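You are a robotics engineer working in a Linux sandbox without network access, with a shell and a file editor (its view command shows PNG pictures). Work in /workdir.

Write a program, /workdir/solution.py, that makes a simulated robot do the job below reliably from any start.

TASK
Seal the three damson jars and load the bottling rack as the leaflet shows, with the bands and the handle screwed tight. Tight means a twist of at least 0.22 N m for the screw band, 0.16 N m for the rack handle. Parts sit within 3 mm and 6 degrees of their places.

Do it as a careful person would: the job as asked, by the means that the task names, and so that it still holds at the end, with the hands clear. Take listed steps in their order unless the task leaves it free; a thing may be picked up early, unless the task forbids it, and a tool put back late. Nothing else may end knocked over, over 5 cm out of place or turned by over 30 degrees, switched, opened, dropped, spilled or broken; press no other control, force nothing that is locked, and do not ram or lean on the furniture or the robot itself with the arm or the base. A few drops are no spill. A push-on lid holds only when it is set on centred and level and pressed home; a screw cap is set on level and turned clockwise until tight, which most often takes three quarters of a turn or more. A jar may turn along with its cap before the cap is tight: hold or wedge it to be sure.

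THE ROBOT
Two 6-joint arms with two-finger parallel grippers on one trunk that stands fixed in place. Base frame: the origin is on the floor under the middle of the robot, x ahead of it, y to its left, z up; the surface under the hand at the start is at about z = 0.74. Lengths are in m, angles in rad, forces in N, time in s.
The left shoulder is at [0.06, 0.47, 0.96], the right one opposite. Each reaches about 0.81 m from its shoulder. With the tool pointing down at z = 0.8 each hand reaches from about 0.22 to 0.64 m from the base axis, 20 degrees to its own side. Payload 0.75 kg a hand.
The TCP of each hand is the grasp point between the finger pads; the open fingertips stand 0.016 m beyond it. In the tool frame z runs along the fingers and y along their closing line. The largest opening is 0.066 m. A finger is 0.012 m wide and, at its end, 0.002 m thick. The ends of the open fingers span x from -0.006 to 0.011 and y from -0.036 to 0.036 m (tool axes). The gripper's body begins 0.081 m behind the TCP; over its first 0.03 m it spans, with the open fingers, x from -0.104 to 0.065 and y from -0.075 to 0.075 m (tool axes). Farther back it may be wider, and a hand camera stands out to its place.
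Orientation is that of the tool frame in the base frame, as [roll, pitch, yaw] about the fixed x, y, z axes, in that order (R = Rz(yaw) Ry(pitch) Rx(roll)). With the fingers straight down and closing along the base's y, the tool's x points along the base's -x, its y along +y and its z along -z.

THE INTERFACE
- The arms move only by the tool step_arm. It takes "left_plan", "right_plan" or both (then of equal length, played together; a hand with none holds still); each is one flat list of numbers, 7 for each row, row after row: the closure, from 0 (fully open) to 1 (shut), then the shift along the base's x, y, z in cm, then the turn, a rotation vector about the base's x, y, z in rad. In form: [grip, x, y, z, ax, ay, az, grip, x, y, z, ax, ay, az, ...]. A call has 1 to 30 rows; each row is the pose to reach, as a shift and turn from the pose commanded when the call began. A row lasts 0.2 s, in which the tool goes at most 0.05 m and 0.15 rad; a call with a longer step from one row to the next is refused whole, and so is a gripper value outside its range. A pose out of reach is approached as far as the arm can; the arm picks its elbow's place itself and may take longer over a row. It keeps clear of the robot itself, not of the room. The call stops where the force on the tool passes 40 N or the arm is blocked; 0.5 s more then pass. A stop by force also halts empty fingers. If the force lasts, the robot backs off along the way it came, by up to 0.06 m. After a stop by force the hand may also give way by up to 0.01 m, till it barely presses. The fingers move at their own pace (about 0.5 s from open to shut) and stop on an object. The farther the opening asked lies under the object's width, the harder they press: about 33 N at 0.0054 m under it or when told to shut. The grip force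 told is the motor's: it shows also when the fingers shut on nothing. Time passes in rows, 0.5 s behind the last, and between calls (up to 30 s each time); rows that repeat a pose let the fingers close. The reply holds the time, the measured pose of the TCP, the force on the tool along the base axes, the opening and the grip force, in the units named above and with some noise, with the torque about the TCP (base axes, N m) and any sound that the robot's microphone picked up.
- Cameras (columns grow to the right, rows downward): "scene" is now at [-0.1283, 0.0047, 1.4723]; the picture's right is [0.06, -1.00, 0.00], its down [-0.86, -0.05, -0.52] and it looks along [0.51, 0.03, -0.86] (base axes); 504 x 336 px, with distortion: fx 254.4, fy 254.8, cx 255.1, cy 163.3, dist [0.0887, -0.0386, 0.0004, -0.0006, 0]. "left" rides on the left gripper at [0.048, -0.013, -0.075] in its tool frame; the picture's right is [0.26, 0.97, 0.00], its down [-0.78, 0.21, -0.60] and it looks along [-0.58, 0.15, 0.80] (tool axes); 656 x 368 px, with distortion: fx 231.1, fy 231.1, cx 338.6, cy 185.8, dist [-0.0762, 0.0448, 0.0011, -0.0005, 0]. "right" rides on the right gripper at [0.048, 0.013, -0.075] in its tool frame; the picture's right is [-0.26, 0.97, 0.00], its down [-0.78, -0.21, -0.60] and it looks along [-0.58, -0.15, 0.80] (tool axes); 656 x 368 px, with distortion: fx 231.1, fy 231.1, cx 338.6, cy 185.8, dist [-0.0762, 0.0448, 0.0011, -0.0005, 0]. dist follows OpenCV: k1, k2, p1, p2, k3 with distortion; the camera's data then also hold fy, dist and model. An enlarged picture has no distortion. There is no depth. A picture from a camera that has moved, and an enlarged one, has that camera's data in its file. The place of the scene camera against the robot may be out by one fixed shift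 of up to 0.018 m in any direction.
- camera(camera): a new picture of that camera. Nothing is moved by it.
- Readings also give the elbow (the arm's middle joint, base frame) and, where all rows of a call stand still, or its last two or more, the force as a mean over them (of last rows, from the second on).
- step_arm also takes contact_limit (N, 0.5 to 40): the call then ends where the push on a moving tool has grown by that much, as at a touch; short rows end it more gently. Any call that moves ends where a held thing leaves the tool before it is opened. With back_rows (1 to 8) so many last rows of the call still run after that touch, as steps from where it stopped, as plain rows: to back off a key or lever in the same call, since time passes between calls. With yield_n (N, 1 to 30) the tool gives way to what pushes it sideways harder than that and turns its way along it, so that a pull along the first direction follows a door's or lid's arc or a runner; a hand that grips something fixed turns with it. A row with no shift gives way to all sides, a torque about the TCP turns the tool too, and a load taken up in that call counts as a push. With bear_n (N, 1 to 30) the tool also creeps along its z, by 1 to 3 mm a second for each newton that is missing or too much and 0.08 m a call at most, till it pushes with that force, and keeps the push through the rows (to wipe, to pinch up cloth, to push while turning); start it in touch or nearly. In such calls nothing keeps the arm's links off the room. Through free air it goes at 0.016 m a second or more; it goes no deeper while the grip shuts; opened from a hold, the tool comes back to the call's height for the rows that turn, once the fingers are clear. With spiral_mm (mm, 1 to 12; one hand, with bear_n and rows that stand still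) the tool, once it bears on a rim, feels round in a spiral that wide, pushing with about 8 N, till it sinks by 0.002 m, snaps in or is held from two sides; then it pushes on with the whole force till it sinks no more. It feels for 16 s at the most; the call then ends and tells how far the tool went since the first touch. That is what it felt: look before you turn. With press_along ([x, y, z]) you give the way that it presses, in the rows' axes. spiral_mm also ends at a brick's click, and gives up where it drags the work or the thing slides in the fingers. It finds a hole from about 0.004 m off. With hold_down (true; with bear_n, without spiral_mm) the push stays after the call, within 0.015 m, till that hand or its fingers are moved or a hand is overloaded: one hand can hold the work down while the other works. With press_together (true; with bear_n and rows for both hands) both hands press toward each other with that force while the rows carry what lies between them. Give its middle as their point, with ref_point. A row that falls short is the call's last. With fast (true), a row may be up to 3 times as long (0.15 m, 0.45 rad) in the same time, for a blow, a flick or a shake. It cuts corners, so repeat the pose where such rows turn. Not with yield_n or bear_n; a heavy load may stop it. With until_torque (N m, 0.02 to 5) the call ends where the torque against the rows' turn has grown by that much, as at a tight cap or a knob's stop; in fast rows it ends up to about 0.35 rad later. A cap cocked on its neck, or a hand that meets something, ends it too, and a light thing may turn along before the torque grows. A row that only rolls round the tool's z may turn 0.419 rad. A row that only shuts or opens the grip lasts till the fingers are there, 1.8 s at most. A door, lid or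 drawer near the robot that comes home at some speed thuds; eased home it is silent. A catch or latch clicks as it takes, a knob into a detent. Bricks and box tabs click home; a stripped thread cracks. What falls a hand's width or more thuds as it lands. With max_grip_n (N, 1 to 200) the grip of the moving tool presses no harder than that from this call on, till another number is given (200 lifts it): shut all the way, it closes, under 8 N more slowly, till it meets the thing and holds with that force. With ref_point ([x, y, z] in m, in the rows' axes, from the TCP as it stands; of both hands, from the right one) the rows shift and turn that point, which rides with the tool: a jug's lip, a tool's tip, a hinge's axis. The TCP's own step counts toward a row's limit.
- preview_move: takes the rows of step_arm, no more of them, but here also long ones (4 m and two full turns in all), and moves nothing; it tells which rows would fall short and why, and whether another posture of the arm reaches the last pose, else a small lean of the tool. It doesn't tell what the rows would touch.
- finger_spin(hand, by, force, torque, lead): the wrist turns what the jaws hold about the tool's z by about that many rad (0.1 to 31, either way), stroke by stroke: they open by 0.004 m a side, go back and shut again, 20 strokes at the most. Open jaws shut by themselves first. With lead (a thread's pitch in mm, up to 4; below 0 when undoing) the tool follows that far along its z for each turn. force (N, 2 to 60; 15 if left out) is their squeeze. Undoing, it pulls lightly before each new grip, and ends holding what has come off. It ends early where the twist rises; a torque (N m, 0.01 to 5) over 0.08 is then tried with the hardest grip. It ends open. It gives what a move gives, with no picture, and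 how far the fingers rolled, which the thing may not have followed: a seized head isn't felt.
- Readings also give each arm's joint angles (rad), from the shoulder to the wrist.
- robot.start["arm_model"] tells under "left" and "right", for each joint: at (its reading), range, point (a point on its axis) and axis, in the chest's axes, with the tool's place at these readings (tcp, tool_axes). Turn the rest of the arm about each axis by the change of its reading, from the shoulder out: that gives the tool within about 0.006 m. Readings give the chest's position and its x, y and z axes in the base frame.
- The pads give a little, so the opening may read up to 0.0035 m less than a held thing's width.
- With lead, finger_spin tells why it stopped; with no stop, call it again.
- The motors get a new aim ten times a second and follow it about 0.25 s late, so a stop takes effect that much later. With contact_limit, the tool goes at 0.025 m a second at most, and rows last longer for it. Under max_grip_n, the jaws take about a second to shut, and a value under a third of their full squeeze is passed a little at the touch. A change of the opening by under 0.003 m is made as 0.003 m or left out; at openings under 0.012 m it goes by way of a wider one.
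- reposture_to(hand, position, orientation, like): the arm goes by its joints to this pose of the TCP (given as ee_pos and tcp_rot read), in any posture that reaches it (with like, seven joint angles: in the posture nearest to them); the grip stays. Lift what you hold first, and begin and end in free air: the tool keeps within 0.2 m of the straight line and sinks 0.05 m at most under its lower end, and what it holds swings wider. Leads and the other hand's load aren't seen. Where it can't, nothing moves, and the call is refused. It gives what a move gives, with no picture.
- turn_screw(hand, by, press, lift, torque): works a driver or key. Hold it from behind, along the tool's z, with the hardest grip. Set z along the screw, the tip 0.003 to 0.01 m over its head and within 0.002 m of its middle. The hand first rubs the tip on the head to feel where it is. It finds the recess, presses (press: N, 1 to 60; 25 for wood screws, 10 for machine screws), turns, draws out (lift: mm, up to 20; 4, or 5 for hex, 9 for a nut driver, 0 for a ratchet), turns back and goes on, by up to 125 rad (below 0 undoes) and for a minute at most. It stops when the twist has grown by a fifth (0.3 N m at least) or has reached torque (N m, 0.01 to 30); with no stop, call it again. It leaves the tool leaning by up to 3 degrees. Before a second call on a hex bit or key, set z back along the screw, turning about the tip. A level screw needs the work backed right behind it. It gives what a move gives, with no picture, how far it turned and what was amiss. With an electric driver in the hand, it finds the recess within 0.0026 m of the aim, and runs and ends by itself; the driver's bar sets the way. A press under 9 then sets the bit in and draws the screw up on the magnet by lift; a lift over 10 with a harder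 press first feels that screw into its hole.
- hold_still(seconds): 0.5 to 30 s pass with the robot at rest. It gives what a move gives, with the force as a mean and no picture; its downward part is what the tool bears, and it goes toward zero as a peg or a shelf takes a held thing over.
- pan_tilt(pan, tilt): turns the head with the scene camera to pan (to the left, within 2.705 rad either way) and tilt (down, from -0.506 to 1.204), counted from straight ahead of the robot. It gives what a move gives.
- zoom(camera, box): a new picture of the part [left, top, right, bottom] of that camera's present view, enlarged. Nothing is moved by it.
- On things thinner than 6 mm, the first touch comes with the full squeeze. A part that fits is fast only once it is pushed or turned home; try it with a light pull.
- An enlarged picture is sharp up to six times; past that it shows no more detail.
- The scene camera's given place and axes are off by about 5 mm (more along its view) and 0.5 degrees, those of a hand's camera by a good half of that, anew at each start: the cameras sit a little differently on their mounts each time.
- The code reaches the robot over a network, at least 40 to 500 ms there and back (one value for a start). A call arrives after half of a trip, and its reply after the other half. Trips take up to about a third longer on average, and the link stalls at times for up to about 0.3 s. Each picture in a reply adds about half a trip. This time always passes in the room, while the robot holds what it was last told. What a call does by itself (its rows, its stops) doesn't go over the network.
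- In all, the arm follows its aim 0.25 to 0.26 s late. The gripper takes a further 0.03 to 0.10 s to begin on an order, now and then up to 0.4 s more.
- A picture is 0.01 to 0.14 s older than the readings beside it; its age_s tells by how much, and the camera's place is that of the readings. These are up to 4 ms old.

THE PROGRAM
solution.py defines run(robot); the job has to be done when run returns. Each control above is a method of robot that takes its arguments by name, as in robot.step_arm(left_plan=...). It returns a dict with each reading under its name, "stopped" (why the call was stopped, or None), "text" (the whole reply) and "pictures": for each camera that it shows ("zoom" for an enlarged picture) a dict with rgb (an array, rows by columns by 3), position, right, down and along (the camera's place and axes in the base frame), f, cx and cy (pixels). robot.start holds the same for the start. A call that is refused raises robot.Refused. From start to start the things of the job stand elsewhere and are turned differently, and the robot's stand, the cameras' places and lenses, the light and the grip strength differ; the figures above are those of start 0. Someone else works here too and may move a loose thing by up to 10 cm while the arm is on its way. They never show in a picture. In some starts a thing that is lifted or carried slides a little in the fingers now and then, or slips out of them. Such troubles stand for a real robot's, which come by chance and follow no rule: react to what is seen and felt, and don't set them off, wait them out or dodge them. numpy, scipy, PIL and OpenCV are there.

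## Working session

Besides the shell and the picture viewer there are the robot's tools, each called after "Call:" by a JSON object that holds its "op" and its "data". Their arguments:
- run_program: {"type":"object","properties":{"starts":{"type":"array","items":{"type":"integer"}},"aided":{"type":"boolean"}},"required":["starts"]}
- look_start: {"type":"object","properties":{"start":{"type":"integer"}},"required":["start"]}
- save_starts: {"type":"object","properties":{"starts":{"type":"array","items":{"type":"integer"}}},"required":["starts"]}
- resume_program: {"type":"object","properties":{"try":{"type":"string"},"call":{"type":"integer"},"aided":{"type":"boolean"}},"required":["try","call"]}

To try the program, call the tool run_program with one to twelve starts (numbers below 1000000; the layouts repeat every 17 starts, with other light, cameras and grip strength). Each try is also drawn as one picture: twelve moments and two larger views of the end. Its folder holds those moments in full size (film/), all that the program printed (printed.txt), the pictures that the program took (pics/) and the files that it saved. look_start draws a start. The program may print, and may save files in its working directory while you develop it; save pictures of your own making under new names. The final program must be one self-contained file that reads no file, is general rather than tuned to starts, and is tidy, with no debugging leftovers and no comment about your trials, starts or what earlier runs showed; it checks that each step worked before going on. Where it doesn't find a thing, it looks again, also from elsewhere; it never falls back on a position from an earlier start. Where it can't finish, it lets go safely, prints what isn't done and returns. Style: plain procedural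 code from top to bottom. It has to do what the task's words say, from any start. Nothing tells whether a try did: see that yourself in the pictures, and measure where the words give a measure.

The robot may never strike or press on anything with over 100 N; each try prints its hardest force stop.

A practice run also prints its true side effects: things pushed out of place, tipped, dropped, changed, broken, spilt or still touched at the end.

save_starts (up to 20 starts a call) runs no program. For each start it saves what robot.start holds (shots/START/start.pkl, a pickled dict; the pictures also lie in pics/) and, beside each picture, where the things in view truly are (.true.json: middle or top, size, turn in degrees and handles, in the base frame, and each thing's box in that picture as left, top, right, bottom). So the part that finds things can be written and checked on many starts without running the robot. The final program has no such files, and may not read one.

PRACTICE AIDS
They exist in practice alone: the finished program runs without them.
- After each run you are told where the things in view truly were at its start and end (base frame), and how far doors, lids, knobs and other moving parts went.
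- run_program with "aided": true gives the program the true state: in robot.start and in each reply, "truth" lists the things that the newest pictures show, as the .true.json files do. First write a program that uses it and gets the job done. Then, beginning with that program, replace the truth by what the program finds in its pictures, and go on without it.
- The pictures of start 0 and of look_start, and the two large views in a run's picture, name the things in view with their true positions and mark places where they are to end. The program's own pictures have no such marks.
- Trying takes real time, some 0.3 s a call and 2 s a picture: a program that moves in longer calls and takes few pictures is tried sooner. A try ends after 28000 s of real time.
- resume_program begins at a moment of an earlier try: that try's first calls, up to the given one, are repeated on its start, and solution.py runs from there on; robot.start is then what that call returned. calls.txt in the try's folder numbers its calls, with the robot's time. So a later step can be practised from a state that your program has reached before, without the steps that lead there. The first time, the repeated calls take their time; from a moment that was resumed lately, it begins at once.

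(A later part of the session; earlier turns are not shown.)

Call:
{"op": "run_program", "data": {"starts": [51,53,54,55,56,57,58,60,61,63,64,65], "aided": true}}

```text
start 51: the program ran to its end; ended at 151 s after 80 calls; force stops 0; side effects: none; picture: runs/020_start51/film.png
truly, at the start (base frame, m): bottling rack middle [0.381, 0.033, 0.757], turned -87.0 degrees; damson jar middle [0.3, 0.225, 0.786], turned -71.0 degrees; rubber ring middle [0.44, -0.219, 0.759], turned -88.0 degrees; glass lid middle [0.327, -0.197, 0.745], turned 22.0 degrees; damson jar middle [0.549, -0.091, 0.786], turned -31.0 degrees; rubber ring middle [0.444, -0.304, 0.759], turned -88.0 degrees; glass lid middle [0.308, -0.326, 0.745], turned -114.0 degrees; damson jar middle [0.463, 0.206, 0.786], turned 41.0 degrees; rubber ring middle [0.446, -0.389, 0.759], turned -88.0 degrees; glass lid middle [0.637, -0.36, 0.745], turned 142.0 degrees; bottling thermometer middle [0.285, -0.191, 0.757], turned 74.0 degrees; screw band middle [0.449, 0.353, 0.751], turned -97.0 degrees; screw band middle [0.578, 0.274, 0.751], turned 77.0 degrees; screw band middle [0.578, 0.089, 0.751], turned -175.0 degrees; rack handle middle [0.362, -0.271, 0.756], turned 177.0 degrees; ring rest middle [0.443, -0.304, 0.749], turned -88.0 degrees
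truly, at the end (base frame, m): bottling rack middle [0.381, 0.033, 0.757], turned -87.0 degrees; damson jar middle [0.3, 0.225, 0.786], turned -71.0 degrees; rubber ring middle [0.44, -0.219, 0.759], turned -88.0 degrees; glass lid middle [0.327, -0.197, 0.745], turned 22.0 degrees; damson jar middle [0.549, -0.091, 0.786], turned -31.0 degrees; rubber ring middle [0.444, -0.304, 0.759], turned -88.0 degrees; glass lid middle [0.308, -0.326, 0.745], turned -114.0 degrees; damson jar middle [0.463, 0.206, 0.786], turned 41.0 degrees; rubber ring middle [0.446, -0.389, 0.759], turned -88.0 degrees; glass lid middle [0.637, -0.36, 0.745], turned 142.0 degrees; bottling thermometer middle [0.285, -0.191, 0.757], turned 74.0 degrees; screw band middle [0.449, 0.353, 0.751], turned -97.0 degrees; screw band middle [0.578, 0.274, 0.751], turned 77.0 degrees; screw band middle [0.578, 0.089, 0.751], turned -175.0 degrees; rack handle middle [0.362, -0.271, 0.756], turned 177.0 degrees; ring rest middle [0.443, -0.304, 0.749], turned -88.0 degrees
[21] mosaic (941, 2329, 3)
[40]   solve [0.4 0.3 0.3 0.3 0.4 0.4 0.3] [373.   31.3 740. ]
[59]   solve [0.4 0.3 0.3 0.3 0.4 0.4 0.3 0.5 0.3 0.3 0.5 0.6 0.5 0.5] [378.8  32.9 740. ]
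[80] snap end
[80] real time 167 cpu 10 pictures 28

start 53: the program ran to its end; ended at 171 s after 83 calls; force stops 0; side effects: none; picture: runs/020_start53/film.png
truly, at the start (base frame, m): bottling rack middle [0.42, 0.093, 0.757], turned 69.0 degrees; damson jar middle [0.42, 0.501, 0.786], turned -88.0 degrees; rubber ring middle [0.498, -0.141, 0.759], turned -90.0 degrees; glass lid middle [0.403, -0.407, 0.745], turned -18.0 degrees; damson jar middle [0.613, 0.006, 0.786], turned 137.0 degrees; rubber ring middle [0.498, -0.226, 0.759], turned -90.0 degrees; glass lid middle [0.356, -0.185, 0.745], turned 112.0 degrees; damson jar middle [0.402, 0.323, 0.786], turned 2.0 degrees; rubber ring middle [0.498, -0.311, 0.759], turned -90.0 degrees; glass lid middle [0.69, -0.333, 0.745], turned 59.0 degrees; bottling thermometer middle [0.403, -0.117, 0.789], turned 177.0 degrees; screw band middle [0.326, 0.439, 0.751], turned -93.0 degrees; screw band middle [0.669, 0.386, 0.751], turned -111.0 degrees; screw band middle [0.542, 0.313, 0.751], turned -23.0 degrees; rack handle middle [0.431, -0.152, 0.756], turned -28.0 degrees; ring rest middle [0.498, -0.226, 0.749], turned -90.0 degrees
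truly, at the end (base frame, m): bottling rack middle [0.42, 0.093, 0.757], turned 69.0 degrees; damson jar middle [0.42, 0.501, 0.786], turned -88.0 degrees; rubber ring middle [0.498, -0.141, 0.759], turned -90.0 degrees; glass lid middle [0.403, -0.407, 0.745], turned -18.0 degrees; damson jar middle [0.613, 0.006, 0.786], turned 137.0 degrees; rubber ring middle [0.498, -0.226, 0.759], turned -90.0 degrees; glass lid middle [0.356, -0.185, 0.745], turned 112.0 degrees; damson jar middle [0.402, 0.323, 0.786], turned 2.0 degrees; rubber ring middle [0.498, -0.311, 0.759], turned -90.0 degrees; glass lid middle [0.69, -0.333, 0.745], turned 59.0 degrees; bottling thermometer middle [0.403, -0.117, 0.789], turned 177.0 degrees; screw band middle [0.326, 0.439, 0.751], turned -93.0 degrees; screw band middle [0.669, 0.386, 0.751], turned -111.0 degrees; screw band middle [0.542, 0.313, 0.751], turned -23.0 degrees; rack handle middle [0.431, -0.152, 0.756], turned -28.0 degrees; ring rest middle [0.498, -0.226, 0.749], turned -90.0 degrees
[24] mosaic (946, 2437, 3)
[43]   solve [1.  0.3 0.6 0.6 1.  0.6 0.4] [420.1  90.3 740. ]
[61]   solve [1.1 0.3 0.6 0.6 1.  0.6 0.4 0.5 0.4 0.6 0.3 0.5 0.5 0.4] [419.7  89.8 740. ]
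[83] snap end
[83] real time 182 cpu 10 pictures 28

start 54: the program ran to its end; ended at 151 s after 78 calls; force stops 0; side effects: none; picture: runs/020_start54/film.png
truly, at the start (base frame, m): bottling rack middle [0.497, 0.093, 0.757], turned -91.0 degrees; damson jar middle [0.426, 0.261, 0.786], turned 64.0 degrees; rubber ring middle [0.499, -0.113, 0.759], turned -81.0 degrees; glass lid middle [0.414, -0.112, 0.745], turned -163.0 degrees; damson jar middle [0.616, 0.269, 0.786], turned 88.0 degrees; rubber ring middle [0.513, -0.197, 0.759], turned -81.0 degrees; glass lid middle [0.371, -0.207, 0.745], turned 165.0 degrees; damson jar middle [0.541, 0.559, 0.786], turned -156.0 degrees; rubber ring middle [0.525, -0.283, 0.759], turned -86.0 degrees; glass lid middle [0.359, -0.293, 0.745], turned -27.0 degrees; bottling thermometer middle [0.556, 0.085, 0.793], turned -138.0 degrees; screw band middle [0.394, 0.515, 0.751], turned 92.0 degrees; screw band middle [0.696, 0.484, 0.751], turned 11.0 degrees; screw band middle [0.373, 0.393, 0.751], turned -65.0 degrees; rack handle middle [0.438, -0.334, 0.756], turned 19.0 degrees; ring rest middle [0.513, -0.197, 0.749], turned -81.0 degrees
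truly, at the end (base frame, m): bottling rack middle [0.497, 0.093, 0.757], turned -91.0 degrees; damson jar middle [0.426, 0.261, 0.786], turned 64.0 degrees; rubber ring middle [0.499, -0.113, 0.759], turned -81.0 degrees; glass lid middle [0.414, -0.112, 0.745], turned -163.0 degrees; damson jar middle [0.616, 0.269, 0.786], turned 88.0 degrees; rubber ring middle [0.513, -0.197, 0.759], turned -81.0 degrees; glass lid middle [0.371, -0.207, 0.745], turned 165.0 degrees; damson jar middle [0.541, 0.559, 0.786], turned -156.0 degrees; rubber ring middle [0.525, -0.283, 0.759], turned -86.0 degrees; glass lid middle [0.359, -0.293, 0.745], turned -27.0 degrees; bottling thermometer middle [0.556, 0.085, 0.793], turned -138.0 degrees; screw band middle [0.394, 0.515, 0.751], turned 92.0 degrees; screw band middle [0.696, 0.484, 0.751], turned 11.0 degrees; screw band middle [0.373, 0.393, 0.751], turned -65.0 degrees; rack handle middle [0.438, -0.334, 0.756], turned 19.0 degrees
[21] mosaic (942, 2330, 3)
[40]   solve [0.3 0.4 0.4 0.3 0.8 0.5 0.4] [493.5  84.3 740. ]
[57]   solve [0.3 0.4 0.4 0.3 0.8 0.5 0.4 0.9 0.7 0.2 0.4 0.4 1.5 0.4] [495.1  91.7 740. ]
[78] snap end
[78] real time 166 cpu 10 pictures 28

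start 55: the program ran to its end; ended at 158 s after 80 calls; force stops 0; side effects: none; picture: runs/020_start55/film.png
truly, at the start (base frame, m): bottling rack middle [0.308, 0.125, 0.757], turned -89.0 degrees; damson jar middle [0.234, 0.395, 0.786], turned -18.0 degrees; rubber ring middle [0.357, -0.051, 0.759], turned -92.0 degrees; glass lid middle [0.467, 0.032, 0.745], turned -79.0 degrees; damson jar middle [0.535, 0.28, 0.786], turned -166.0 degrees; rubber ring middle [0.354, -0.136, 0.759], turned -92.0 degrees; glass lid middle [0.26, -0.182, 0.745], turned 77.0 degrees; damson jar middle [0.501, 0.438, 0.786], turned 82.0 degrees; rubber ring middle [0.351, -0.221, 0.759], turned -92.0 degrees; glass lid middle [0.342, -0.348, 0.745], turned 8.0 degrees; bottling thermometer middle [0.513, 0.082, 0.753], turned 36.0 degrees; screw band middle [0.423, 0.336, 0.751], turned 137.0 degrees; screw band middle [0.357, 0.501, 0.751], turned -81.0 degrees; screw band middle [0.315, 0.623, 0.751], turned 89.0 degrees; rack handle middle [0.325, -0.164, 0.764], turned 34.0 degrees; ring rest middle [0.354, -0.136, 0.749], turned -92.0 degrees
truly, at the end (base frame, m): bottling rack middle [0.308, 0.125, 0.757], turned -89.0 degrees; damson jar middle [0.234, 0.395, 0.786], turned -18.0 degrees; rubber ring middle [0.357, -0.051, 0.759], turned -92.0 degrees; glass lid middle [0.467, 0.032, 0.745], turned -79.0 degrees; damson jar middle [0.535, 0.28, 0.786], turned -166.0 degrees; rubber ring middle [0.354, -0.136, 0.759], turned -92.0 degrees; glass lid middle [0.26, -0.182, 0.745], turned 77.0 degrees; damson jar middle [0.501, 0.438, 0.786], turned 82.0 degrees; rubber ring middle [0.351, -0.221, 0.759], turned -92.0 degrees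; glass lid middle [0.342, -0.348, 0.745], turned 8.0 degrees; bottling thermometer middle [0.513, 0.082, 0.753], turned 36.0 degrees; screw band middle [0.423, 0.336, 0.751], turned 137.0 degrees; screw band middle [0.357, 0.501, 0.751], turned -81.0 degrees; screw band middle [0.315, 0.623, 0.751], turned 89.0 degrees; rack handle middle [0.325, -0.164, 0.764], turned 34.0 degrees
[21] mosaic (944, 2334, 3)
[40]   solve [0.7 0.7 0.4 0.9 0.7 0.6 0.3] [312.1 117.3 740. ]
[58]   solve [0.7 0.7 0.4 0.9 0.7 0.6 0.3 0.9 0.8 0.3 0.4 0.8 1.  0.5] [320.4 122.9 740. ]
[80] snap end
[80] real time 173 cpu 11 pictures 28

start 56: the program ran to its end; ended at 155 s after 83 calls; force stops 0; side effects: none; picture: runs/020_start56/film.png
truly, at the start (base frame, m): bottling rack middle [0.38, 0.111, 0.757], turned 3.0 degrees; damson jar middle [0.324, 0.297, 0.786], turned -104.0 degrees; rubber ring middle [0.451, -0.161, 0.759], turned -82.0 degrees; glass lid middle [0.581, 0.18, 0.745], turned 84.0 degrees; damson jar middle [0.548, 0.062, 0.786], turned 120.0 degrees; rubber ring middle [0.526, -0.231, 0.763], turned -2.0 degrees; glass lid middle [0.306, -0.091, 0.745], turned 70.0 degrees; damson jar middle [0.45, 0.516, 0.786], turned -170.0 degrees; rubber ring middle [0.474, -0.329, 0.759], turned -82.0 degrees; glass lid middle [0.338, -0.34, 0.745], turned -70.0 degrees; bottling thermometer middle [0.537, -0.176, 0.752], turned -16.0 degrees; screw band middle [0.543, 0.27, 0.751], turned 93.0 degrees; screw band middle [0.355, 0.417, 0.751], turned -2.0 degrees; screw band middle [0.464, 0.374, 0.751], turned -82.0 degrees; rack handle middle [0.542, -0.06, 0.756], turned -85.0 degrees; ring rest middle [0.462, -0.245, 0.749], turned -82.0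 degrees
truly, at the end (base frame, m): bottling rack middle [0.38, 0.111, 0.757], turned 3.0 degrees; damson jar middle [0.324, 0.297, 0.786], turned -104.0 degrees; rubber ring middle [0.451, -0.161, 0.759], turned -82.0 degrees; glass lid middle [0.581, 0.18, 0.745], turned 84.0 degrees; damson jar middle [0.548, 0.062, 0.786], turned 120.0 degrees; rubber ring middle [0.526, -0.231, 0.763], turned -2.0 degrees; glass lid middle [0.306, -0.091, 0.745], turned 70.0 degrees; damson jar middle [0.45, 0.516, 0.786], turned -170.0 degrees; rubber ring middle [0.474, -0.329, 0.759], turned -82.0 degrees; glass lid middle [0.338, -0.34, 0.745], turned -70.0 degrees; bottling thermometer middle [0.537, -0.176, 0.752], turned -16.0 degrees; screw band middle [0.543, 0.27, 0.751], turned 93.0 degrees; screw band middle [0.355, 0.417, 0.751], turned -2.0 degrees; screw band middle [0.464, 0.374, 0.751], turned -82.0 degrees; rack handle middle [0.542, -0.06, 0.756], turned -85.0 degrees; ring rest middle [0.462, -0.245, 0.749], turned -82.0 degrees
[24] mosaic (946, 2434, 3)
[43]   solve [0.6 0.4 0.8 0.3 0.6 0.6 0.5] [371.4 102.5 740. ]
[61]   solve [0.6 0.4 0.8 0.4 0.6 0.6 0.5 0.7 0.4 0.1 0.3 0.6 0.4 0.3] [376.9 108.1 740. ]
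[83] snap end
[83] real time 169 cpu 11 pictures 28

start 57: the program ran to its end; ended at 150 s after 81 calls; force stops 0; side effects: none; picture: runs/020_start57/film.png
truly, at the start (base frame, m): bottling rack middle [0.4, 0.04, 0.757], turned -90.0 degrees; damson jar middle [0.383, 0.217, 0.786], turned 174.0 degrees; rubber ring middle [0.425, -0.165, 0.759], turned -90.0 degrees; glass lid middle [0.336, -0.108, 0.745], turned -93.0 degrees; damson jar middle [0.463, 0.194, 0.786], turned -1.0 degrees; rubber ring middle [0.425, -0.25, 0.761], turned -92.0 degrees; glass lid middle [0.317, -0.191, 0.745], turned -154.0 degrees; damson jar middle [0.563, 0.087, 0.786], turned -42.0 degrees; rubber ring middle [0.425, -0.335, 0.759], turned -90.0 degrees; glass lid middle [0.547, -0.373, 0.745], turned -175.0 degrees; bottling thermometer middle [0.429, -0.25, 0.765], turned 104.0 degrees; screw band middle [0.414, 0.381, 0.751], turned 6.0 degrees; screw band middle [0.533, 0.383, 0.751], turned 87.0 degrees; screw band middle [0.248, 0.245, 0.751], turned 0.0 degrees; rack handle middle [0.561, -0.219, 0.768], turned -100.0 degrees; ring rest middle [0.425, -0.25, 0.749], turned -90.0 degrees
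truly, at the end (base frame, m): bottling rack middle [0.4, 0.04, 0.757], turned -90.0 degrees; damson jar middle [0.383, 0.217, 0.786], turned 174.0 degrees; rubber ring middle [0.425, -0.165, 0.759], turned -90.0 degrees; glass lid middle [0.336, -0.108, 0.745], turned -93.0 degrees; damson jar middle [0.463, 0.194, 0.786], turned -1.0 degrees; rubber ring middle [0.425, -0.25, 0.761], turned -92.0 degrees; glass lid middle [0.317, -0.191, 0.745], turned -154.0 degrees; damson jar middle [0.563, 0.087, 0.786], turned -42.0 degrees; rubber ring middle [0.425, -0.335, 0.759], turned -90.0 degrees; glass lid middle [0.547, -0.373, 0.745], turned -175.0 degrees; bottling thermometer middle [0.429, -0.25, 0.765], turned 104.0 degrees; screw band middle [0.414, 0.381, 0.751], turned 6.0 degrees; screw band middle [0.533, 0.383, 0.751], turned 87.0 degrees; screw band middle [0.248, 0.245, 0.751], turned 0.0 degrees; rack handle middle [0.561, -0.219, 0.768], turned -100.0 degrees; ring rest middle [0.425, -0.25, 0.749], turned -90.0 degrees
[24] mosaic (946, 2436, 3)
[42]   solve [0.5 0.3 0.6 0.6 0.9 0.5 0.7] [402.2  44.4 740. ]
[60]   solve [0.5 0.3 0.6 0.6 0.9 0.5 0.7 0.4 0.4 0.4 0.2 0.8 0.5 0.2] [398.1  41.9 740. ]
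[81] snap end
[81] real time 165 cpu 10 pictures 28

start 58: the program ran to its end; ended at 163 s after 77 calls; force stops 0; side effects: none; picture: runs/020_start58/film.png
truly, at the start (base frame, m): bottling rack middle [0.444, 0.119, 0.757], turned 91.0 degrees; damson jar middle [0.615, 0.222, 0.786], turned 53.0 degrees; rubber ring middle [0.43, -0.049, 0.759], turned -87.0 degrees; glass lid middle [0.292, -0.106, 0.745], turned 147.0 degrees; damson jar middle [0.453, 0.567, 0.786], turned -3.0 degrees; rubber ring middle [0.435, -0.134, 0.759], turned -87.0 degrees; glass lid middle [0.434, -0.368, 0.745], turned -85.0 degrees; damson jar middle [0.482, 0.44, 0.786], turned 81.0 degrees; rubber ring middle [0.44, -0.219, 0.759], turned -87.0 degrees; glass lid middle [0.65, -0.284, 0.745], turned -12.0 degrees; bottling thermometer middle [0.558, -0.072, 0.762], turned 142.0 degrees; screw band middle [0.397, 0.482, 0.751], turned 173.0 degrees; screw band middle [0.312, 0.296, 0.751], turned 19.0 degrees; screw band middle [0.595, 0.478, 0.751], turned -83.0 degrees; rack handle middle [0.653, -0.113, 0.756], turned 25.0 degrees; ring rest middle [0.435, -0.134, 0.749], turned -87.0 degrees
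truly, at the end (base frame, m): bottling rack middle [0.444, 0.119, 0.757], turned 91.0 degrees; damson jar middle [0.615, 0.222, 0.786], turned 53.0 degrees; rubber ring middle [0.43, -0.049, 0.759], turned -87.0 degrees; glass lid middle [0.292, -0.106, 0.745], turned 147.0 degrees; damson jar middle [0.453, 0.567, 0.786], turned -3.0 degrees; rubber ring middle [0.435, -0.134, 0.759], turned -87.0 degrees; glass lid middle [0.434, -0.368, 0.745], turned -85.0 degrees; damson jar middle [0.482, 0.44, 0.786], turned 81.0 degrees; rubber ring middle [0.44, -0.219, 0.759], turned -87.0 degrees; glass lid middle [0.65, -0.284, 0.745], turned -12.0 degrees; bottling thermometer middle [0.558, -0.072, 0.762], turned 142.0 degrees; screw band middle [0.397, 0.482, 0.751], turned 173.0 degrees; screw band middle [0.312, 0.296, 0.751], turned 19.0 degrees; screw band middle [0.595, 0.478, 0.751], turned -83.0 degrees; rack handle middle [0.653, -0.113, 0.756], turned 25.0 degrees
[21] mosaic (944, 2330, 3)
[40]   solve [0.3 0.4 1.1 0.5 0.6 1.  0.6] [447.3 121.2 740. ]
[56]   solve [0.3 0.4 1.1 0.5 0.6 1.  0.6 0.6 0.3 0.5 0.8 0.8 0.4 0.3] [444.  116.6 740. ]
[77] snap end
[77] real time 171 cpu 10 pictures 28

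start 60: the program ran to its end; ended at 181 s after 79 calls; force stops 0; side effects: none; picture: runs/020_start60/film.png
truly, at the start (base frame, m): bottling rack middle [0.449, 0.02, 0.757], turned -91.0 degrees; damson jar middle [0.553, 0.204, 0.786], turned -48.0 degrees; rubber ring middle [0.482, -0.229, 0.759], turned -88.0 degrees; glass lid middle [0.302, -0.362, 0.745], turned 124.0 degrees; damson jar middle [0.438, 0.334, 0.786], turned -65.0 degrees; rubber ring middle [0.484, -0.314, 0.759], turned -88.0 degrees; glass lid middle [0.724, -0.266, 0.745], turned -39.0 degrees; damson jar middle [0.351, 0.179, 0.786], turned -90.0 degrees; rubber ring middle [0.513, -0.385, 0.765], turned -77.0 degrees; glass lid middle [0.328, -0.246, 0.745], turned 34.0 degrees; bottling thermometer middle [0.436, -0.407, 0.793], turned 43.0 degrees; screw band middle [0.56, 0.339, 0.751], turned 72.0 degrees; screw band middle [0.491, 0.477, 0.751], turned -109.0 degrees; screw band middle [0.44, 0.187, 0.751], turned -121.0 degrees; rack handle middle [0.559, -0.397, 0.756], turned -155.0 degrees; ring rest middle [0.484, -0.314, 0.749], turned -88.0 degrees
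truly, at the end (base frame, m): bottling rack middle [0.449, 0.02, 0.757], turned -91.0 degrees; damson jar middle [0.553, 0.204, 0.786], turned -48.0 degrees; rubber ring middle [0.482, -0.229, 0.759], turned -88.0 degrees; glass lid middle [0.302, -0.362, 0.745], turned 124.0 degrees; damson jar middle [0.438, 0.334, 0.786], turned -65.0 degrees; rubber ring middle [0.484, -0.314, 0.759], turned -88.0 degrees; glass lid middle [0.724, -0.266, 0.745], turned -39.0 degrees; damson jar middle [0.351, 0.179, 0.786], turned -90.0 degrees; rubber ring middle [0.513, -0.385, 0.765], turned -77.0 degrees; glass lid middle [0.328, -0.246, 0.745], turned 34.0 degrees; bottling thermometer middle [0.436, -0.407, 0.793], turned 43.0 degrees; screw band middle [0.56, 0.339, 0.751], turned 72.0 degrees; screw band middle [0.491, 0.477, 0.751], turned -109.0 degrees; screw band middle [0.44, 0.187, 0.751], turned -121.0 degrees; rack handle middle [0.559, -0.397, 0.756], turned -155.0 degrees; ring rest middle [0.484, -0.314, 0.749], turned -88.0 degrees
[21] mosaic (943, 2328, 3)
[40]   solve [0.8 0.6 0.3 0.4 0.7 0.6 0.7] [447.5   8.8 740. ]
[58]   solve [0.8 0.6 0.3 0.4 0.7 0.6 0.7 0.5 0.5 0.5 0.4 0.4 0.4 0.6] [450.6  15.5 740. ]
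[79] snap end
[79] real time 189 cpu 10 pictures 28

start 61: the program ran to its end; ended at 149 s after 82 calls; force stops 0; side effects: none; picture: runs/020_start61/film.png
truly, at the start (base frame, m): bottling rack middle [0.351, 0.141, 0.757], turned -91.0 degrees; damson jar middle [0.27, 0.305, 0.786], turned -128.0 degrees; rubber ring middle [0.355, -0.051, 0.759], turned -90.0 degrees; glass lid middle [0.261, -0.078, 0.745], turned -132.0 degrees; damson jar middle [0.538, 0.172, 0.786], turned 25.0 degrees; rubber ring middle [0.354, -0.136, 0.759], turned -90.0 degrees; glass lid middle [0.65, -0.128, 0.745], turned -58.0 degrees; damson jar middle [0.285, 0.456, 0.786], turned -89.0 degrees; rubber ring middle [0.354, -0.221, 0.759], turned -90.0 degrees; glass lid middle [0.312, -0.379, 0.745], turned -99.0 degrees; bottling thermometer middle [0.563, 0.061, 0.762], turned -155.0 degrees; screw band middle [0.26, 0.585, 0.751], turned -161.0 degrees; screw band middle [0.39, 0.507, 0.751], turned -36.0 degrees; screw band middle [0.4, 0.364, 0.751], turned -74.0 degrees; rack handle middle [0.43, -0.265, 0.756], turned 163.0 degrees; ring rest middle [0.354, -0.136, 0.749], turned -90.0 degrees
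truly, at the end (base frame, m): bottling rack middle [0.351, 0.141, 0.757], turned -91.0 degrees; damson jar middle [0.27, 0.305, 0.786], turned -128.0 degrees; rubber ring middle [0.355, -0.051, 0.759], turned -90.0 degrees; glass lid middle [0.261, -0.078, 0.745], turned -132.0 degrees; damson jar middle [0.538, 0.172, 0.786], turned 25.0 degrees; rubber ring middle [0.354, -0.136, 0.759], turned -90.0 degrees; glass lid middle [0.65, -0.128, 0.745], turned -58.0 degrees; damson jar middle [0.285, 0.456, 0.786], turned -89.0 degrees; rubber ring middle [0.354, -0.221, 0.759], turned -90.0 degrees; glass lid middle [0.312, -0.379, 0.745], turned -99.0 degrees; bottling thermometer middle [0.563, 0.061, 0.762], turned -155.0 degrees; screw band middle [0.26, 0.585, 0.751], turned -161.0 degrees; screw band middle [0.39, 0.507, 0.751], turned -36.0 degrees; screw band middle [0.4, 0.364, 0.751], turned -74.0 degrees; rack handle middle [0.43, -0.265, 0.756], turned 163.0 degrees
[24] mosaic (946, 2437, 3)
[42]   solve [0.4 0.6 0.5 0.7 1.  0.6 0.6] [345.2 143.5 740. ]
[60]   solve [0.4 0.6 0.5 0.7 1.  0.6 0.6 0.5 0.2 0.8 0.8 0.7 0.6 0.4] [343.2 140.7 740. ]
[82] snap end
[82] real time 169 cpu 11 pictures 28

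start 63: the program ran to its end; ended at 161 s after 80 calls; force stops 0; side effects: none; picture: runs/020_start63/film.png
truly, at the start (base frame, m): bottling rack middle [0.341, -0.078, 0.757], turned -91.0 degrees; damson jar middle [0.23, 0.104, 0.786], turned 105.0 degrees; rubber ring middle [0.395, -0.267, 0.759], turned -90.0 degrees; glass lid middle [0.284, -0.242, 0.745], turned 9.0 degrees; damson jar middle [0.24, 0.254, 0.786], turned -120.0 degrees; rubber ring middle [0.393, -0.352, 0.76], turned -87.0 degrees; glass lid middle [0.286, -0.34, 0.745], turned 135.0 degrees; damson jar middle [0.425, 0.352, 0.786], turned 40.0 degrees; rubber ring middle [0.394, -0.437, 0.759], turned -90.0 degrees; glass lid middle [0.233, -0.515, 0.745], turned -170.0 degrees; bottling thermometer middle [0.444, -0.354, 0.762], turned -98.0 degrees; screw band middle [0.527, 0.115, 0.751], turned 43.0 degrees; screw band middle [0.327, 0.397, 0.751], turned -103.0 degrees; screw band middle [0.514, -0.049, 0.751], turned -78.0 degrees; rack handle middle [0.347, -0.366, 0.768], turned -107.0 degrees; ring rest middle [0.394, -0.352, 0.749], turned -90.0 degrees
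truly, at the end (base frame, m): bottling rack middle [0.341, -0.078, 0.757], turned -91.0 degrees; damson jar middle [0.23, 0.104, 0.786], turned 105.0 degrees; rubber ring middle [0.395, -0.267, 0.759], turned -90.0 degrees; glass lid middle [0.284, -0.242, 0.745], turned 9.0 degrees; damson jar middle [0.24, 0.254, 0.786], turned -120.0 degrees; rubber ring middle [0.393, -0.351, 0.76], turned -86.0 degrees; glass lid middle [0.286, -0.34, 0.745], turned 135.0 degrees; damson jar middle [0.425, 0.352, 0.786], turned 40.0 degrees; rubber ring middle [0.394, -0.437, 0.759], turned -90.0 degrees; glass lid middle [0.233, -0.515, 0.745], turned -170.0 degrees; bottling thermometer middle [0.444, -0.354, 0.762], turned -98.0 degrees; screw band middle [0.527, 0.115, 0.751], turned 43.0 degrees; screw band middle [0.327, 0.397, 0.751], turned -103.0 degrees; screw band middle [0.514, -0.049, 0.751], turned -78.0 degrees; rack handle middle [0.347, -0.368, 0.768], turned -106.0 degrees; ring rest middle [0.394, -0.352, 0.749], turned -90.0 degrees
[21] mosaic (941, 2328, 3)
[39]   solve [0.8 0.7 0.6 1.1 0.2 0.5 0.8] [356.4 -66.9 740. ]
[59]   solve [0.8 0.7 0.6 1.1 0.2 0.5 0.8 1.  0.6 0.7 0.5 0.5 0.8 0.4] [343.5 -75.8 740. ]
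[80] snap end
[80] real time 193 cpu 11 pictures 28

start 64: the program ran to its end; ended at 156 s after 79 calls; force stops 0; side effects: none; picture: runs/020_start64/film.png
truly, at the start (base frame, m): bottling rack middle [0.385, -0.037, 0.757], turned -109.0 degrees; damson jar middle [0.454, 0.173, 0.786], turned -43.0 degrees; rubber ring middle [0.484, -0.277, 0.759], turned -102.0 degrees; glass lid middle [0.73, -0.419, 0.745], turned -94.0 degrees; damson jar middle [0.493, 0.368, 0.786], turned 145.0 degrees; rubber ring middle [0.418, -0.324, 0.765], turned -80.0 degrees; glass lid middle [0.691, -0.328, 0.745], turned -54.0 degrees; damson jar middle [0.405, 0.289, 0.786], turned 91.0 degrees; rubber ring middle [0.449, -0.443, 0.759], turned -102.0 degrees; glass lid middle [0.305, -0.231, 0.745], turned -32.0 degrees; bottling thermometer middle [0.414, -0.284, 0.752], turned 63.0 degrees; screw band middle [0.637, 0.089, 0.751], turned 45.0 degrees; screw band middle [0.353, 0.194, 0.751], turned 34.0 degrees; screw band middle [0.596, -0.002, 0.751], turned 84.0 degrees; rack handle middle [0.611, -0.113, 0.756], turned -178.0 degrees; ring rest middle [0.466, -0.36, 0.749], turned -102.0 degrees
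truly, at the end (base frame, m): bottling rack middle [0.385, -0.037, 0.757], turned -109.0 degrees; damson jar middle [0.454, 0.173, 0.786], turned -43.0 degrees; rubber ring middle [0.484, -0.277, 0.759], turned -102.0 degrees; glass lid middle [0.73, -0.419, 0.745], turned -94.0 degrees; damson jar middle [0.493, 0.368, 0.786], turned 145.0 degrees; rubber ring middle [0.418, -0.324, 0.765], turned -80.0 degrees; glass lid middle [0.691, -0.328, 0.745], turned -54.0 degrees; damson jar middle [0.405, 0.289, 0.786], turned 91.0 degrees; rubber ring middle [0.449, -0.443, 0.759], turned -102.0 degrees; glass lid middle [0.305, -0.231, 0.745], turned -32.0 degrees; bottling thermometer middle [0.414, -0.284, 0.752], turned 63.0 degrees; screw band middle [0.637, 0.089, 0.751], turned 45.0 degrees; screw band middle [0.353, 0.194, 0.751], turned 34.0 degrees; screw band middle [0.596, -0.002, 0.751], turned 84.0 degrees; rack handle middle [0.611, -0.113, 0.756], turned -178.0 degrees; ring rest middle [0.466, -0.36, 0.749], turned -102.0 degrees
[21] mosaic (941, 2330, 3)
[39]   solve [0.4 0.5 0.7 0.8 0.4 0.7 0.8] [374.8 -42.8 740. ]
[57]   solve [0.4 0.5 0.7 0.8 0.4 0.7 0.8 0.4 0.4 0.7 0.6 0.6 0.7 0.5] [382.2 -40.  740. ]
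[79] snap end
[79] real time 172 cpu 10 pictures 28

start 65: the program ran to its end; ended at 170 s after 80 calls; force stops 0; side effects: none; picture: runs/020_start65/film.png
truly, at the start (base frame, m): bottling rack middle [0.466, 0.039, 0.757], turned -83.0 degrees; damson jar middle [0.312, 0.31, 0.786], turned -163.0 degrees; rubber ring middle [0.511, -0.185, 0.767], turned -85.0 degrees; glass lid middle [0.322, -0.19, 0.745], turned -115.0 degrees; damson jar middle [0.632, 0.32, 0.786], turned 24.0 degrees; rubber ring middle [0.462, -0.274, 0.759], turned -93.0 degrees; glass lid middle [0.575, -0.37, 0.745], turned 40.0 degrees; damson jar middle [0.462, 0.231, 0.786], turned 89.0 degrees; rubber ring middle [0.458, -0.359, 0.759], turned -93.0 degrees; glass lid middle [0.337, -0.322, 0.745], turned -119.0 degrees; bottling thermometer middle [0.533, -0.189, 0.789], turned 29.0 degrees; screw band middle [0.504, 0.53, 0.751], turned -128.0 degrees; screw band middle [0.398, 0.427, 0.751], turned -173.0 degrees; screw band middle [0.648, 0.063, 0.751], turned 153.0 degrees; rack handle middle [0.316, -0.296, 0.756], turned -69.0 degrees; ring rest middle [0.462, -0.274, 0.749], turned -93.0 degrees
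truly, at the end (base frame, m): bottling rack middle [0.466, 0.039, 0.757], turned -83.0 degrees; damson jar middle [0.312, 0.31, 0.786], turned -163.0 degrees; rubber ring middle [0.511, -0.185, 0.767], turned -85.0 degrees; glass lid middle [0.322, -0.19, 0.745], turned -115.0 degrees; damson jar middle [0.632, 0.32, 0.786], turned 24.0 degrees; rubber ring middle [0.462, -0.274, 0.759], turned -93.0 degrees; glass lid middle [0.575, -0.37, 0.745], turned 40.0 degrees; damson jar middle [0.462, 0.231, 0.786], turned 89.0 degrees; rubber ring middle [0.458, -0.359, 0.759], turned -93.0 degrees; glass lid middle [0.337, -0.322, 0.745], turned -119.0 degrees; bottling thermometer middle [0.533, -0.189, 0.789], turned 29.0 degrees; screw band middle [0.504, 0.53, 0.751], turned -128.0 degrees; screw band middle [0.398, 0.427, 0.751], turned -173.0 degrees; screw band middle [0.648, 0.063, 0.751], turned 153.0 degrees; rack handle middle [0.316, -0.296, 0.756], turned -69.0 degrees; ring rest middle [0.462, -0.274, 0.749], turned -93.0 degrees
[21] mosaic (944, 2335, 3)
[40]   solve [0.8 0.4 0.3 0.8 0.4 0.4 0.4] [457.9  41.  740. ]
[52]   fit v12 rack good 0.60 n 284 motion [  1.1  -2.8   1.4  -7.5 -17.4  -3.7] at [463.1  39.2 758.4]
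[59]   solve [0.8 0.4 0.3 0.8 0.4 0.4 0.4 0.4 0.5 0.7 1.2 0.4 0.5 0.7] [459.   40.7 740. ]
[80] snap end
[80] real time 184 cpu 10 pictures 28
```

```bash
cd /workdir && ls -la . src dev tmp | head -150 && wc -l src/*.py dev/*.py
```

```text
.:
total 116
drwxr-xr-x 10 agent agent  4096 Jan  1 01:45 .
drwxr-xr-x 22 root  root   4096 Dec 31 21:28 ..
drwxr-xr-x  2 agent agent  4096 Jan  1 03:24 __pycache__
-rwxr-xr-x  1 agent agent   579 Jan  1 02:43 build.sh
drwxr-xr-x  2 agent agent  4096 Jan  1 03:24 dev
drwxr-xr-x  2 agent agent  4096 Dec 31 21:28 pics
drwxr-xr-x 44 agent agent  4096 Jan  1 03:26 runs
drwxr-xr-x 39 agent agent  4096 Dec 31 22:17 shots
-rw-r--r--  1 agent agent 62022 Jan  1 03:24 solution.py
drwxr-xr-x  2 agent agent  4096 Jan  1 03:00 src
drwxr-xr-x  3 agent agent  4096 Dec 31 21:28 start0
drwxr-xr-x  2 agent agent  4096 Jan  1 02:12 tmp

dev:
total 72
drwxr-xr-x  2 agent agent 4096 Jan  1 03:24 .
drwxr-xr-x 10 agent agent 4096 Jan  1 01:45 ..
-rw-r--r--  1 agent agent 4628 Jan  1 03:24 dbg.py
-rw-r--r--  1 agent agent  864 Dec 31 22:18 e0.py
-rw-r--r--  1 agent agent 2489 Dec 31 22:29 fit0.py
-rw-r--r--  1 agent agent 2650 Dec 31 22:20 kin.py
-rw-r--r--  1 agent agent 1711 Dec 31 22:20 t1.py
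-rw-r--r--  1 agent agent 1664 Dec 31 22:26 t2.py
-rw-r--r--  1 agent agent 1946 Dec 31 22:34 t3.py
-rw-r--r--  1 agent agent 1680 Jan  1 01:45 t4.py
-rw-r--r--  1 agent agent 5393 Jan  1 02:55 t5.py
-rw-r--r--  1 agent agent  872 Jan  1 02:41 t6.py
-rw-r--r--  1 agent agent 1207 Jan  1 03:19 t7.py
-rw-r--r--  1 agent agent 1097 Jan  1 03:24 t8.py
-rw-r--r--  1 agent agent 2881 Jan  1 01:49 vis.py
-rw-r--r--  1 agent agent 2084 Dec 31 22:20 x.py

src:
total 76
drwxr-xr-x  2 agent agent  4096 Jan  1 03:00 .
drwxr-xr-x 10 agent agent  4096 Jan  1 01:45 ..
-rw-r--r--  1 agent agent  6220 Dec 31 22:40 a_core.py
-rw-r--r--  1 agent agent 15949 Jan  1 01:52 c_vision.py
-rw-r--r--  1 agent agent  7378 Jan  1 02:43 d_motion.py
-rw-r--r--  1 agent agent  6363 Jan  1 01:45 e_space.py
-rw-r--r--  1 agent agent 10018 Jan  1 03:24 f_look.py
-rw-r--r--  1 agent agent  5367 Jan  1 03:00 g_plan.py
-rw-r--r--  1 agent agent  4971 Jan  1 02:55 h_hands.py

tmp:
total 10148
drwxr-xr-x  2 agent agent    4096 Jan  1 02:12 .
drwxr-xr-x 10 agent agent    4096 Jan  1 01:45 ..
-rw-r--r--  1 agent agent  909883 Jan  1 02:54 a.png
-rw-r--r--  1 agent agent     618 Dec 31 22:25 an1.py
-rw-r--r--  1 agent agent    1094 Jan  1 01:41 an10.py
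-rw-r--r--  1 agent agent     497 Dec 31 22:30 an2.py
-rw-r--r--  1 agent agent     593 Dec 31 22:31 an3.py
-rw-r--r--  1 agent agent    1792 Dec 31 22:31 an4.py
-rw-r--r--  1 agent agent     572 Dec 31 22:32 an5.py
-rw-r--r--  1 agent agent    1434 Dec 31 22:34 an6.py
-rw-r--r--  1 agent agent    1049 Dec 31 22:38 an7.py
-rw-r--r--  1 agent agent    1945 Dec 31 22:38 an8.py
-rw-r--r--  1 agent agent    1439 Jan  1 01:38 an9.py
-rw-r--r--  1 agent agent 1409487 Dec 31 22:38 b.png
-rw-r--r--  1 agent agent  178183 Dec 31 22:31 cal.pkl
-rw-r--r--  1 agent agent    2113 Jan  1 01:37 dims.py
-rw-r--r--  1 agent agent     946 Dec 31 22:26 dump.py
-rw-r--r--  1 agent agent     583 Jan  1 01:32 f1.py
-rw-r--r--  1 agent agent    2666 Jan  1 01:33 f2.py
-rw-r--r--  1 agent agent    2758 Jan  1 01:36 f3.py
-rw-r--r--  1 agent agent     583 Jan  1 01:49 fits.py
-rw-r--r--  1 agent agent    2151 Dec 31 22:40 g1.pkl
-rw-r--r--  1 agent agent    1078 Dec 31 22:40 g1.py
-rw-r--r--  1 agent agent     288 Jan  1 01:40 j1.py
-rw-r--r--  1 agent agent     796 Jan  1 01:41 j2.pkl
-rw-r--r--  1 agent agent     850 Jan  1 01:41 j2.py
-rw-r--r--  1 agent agent    2243 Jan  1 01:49 j3.py
-rw-r--r--  1 agent agent    2834 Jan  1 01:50 j4.py
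-rw-r--r--  1 agent agent     610 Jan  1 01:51 j5.py
-rw-r--r--  1 agent agent     500 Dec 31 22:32 jar.py
-rw-r--r--  1 agent agent 2770448 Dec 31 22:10 m0.png
-rw-r--r--  1 agent agent 2708007 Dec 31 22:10 m1.png
-rw-r--r--  1 agent agent 2265541 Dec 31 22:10 m2.png
-rw-r--r--  1 agent agent     544 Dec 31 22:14 mont.py
-rw-r--r--  1 agent agent    4335 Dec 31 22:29 rackfit.py
-rw-r--r--  1 agent agent     510 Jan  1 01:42 top.py
-rw-r--r--  1 agent agent     575 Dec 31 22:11 tr.py
  178 src/a_core.py
  290 src/c_vision.py
  161 src/d_motion.py
  138 src/e_space.py
  196 src/f_look.py
  116 src/g_plan.py
  100 src/h_hands.py
   70 dev/dbg.py
   18 dev/e0.py
   45 dev/fit0.py
   53 dev/kin.py
   34 dev/t1.py
   34 dev/t2.py
   43 dev/t3.py
   28 dev/t4.py
   76 dev/t5.py
   12 dev/t6.py
   13 dev/t7.py
   17 dev/t8.py
   36 dev/vis.py
   38 dev/x.py
 1696 total
```

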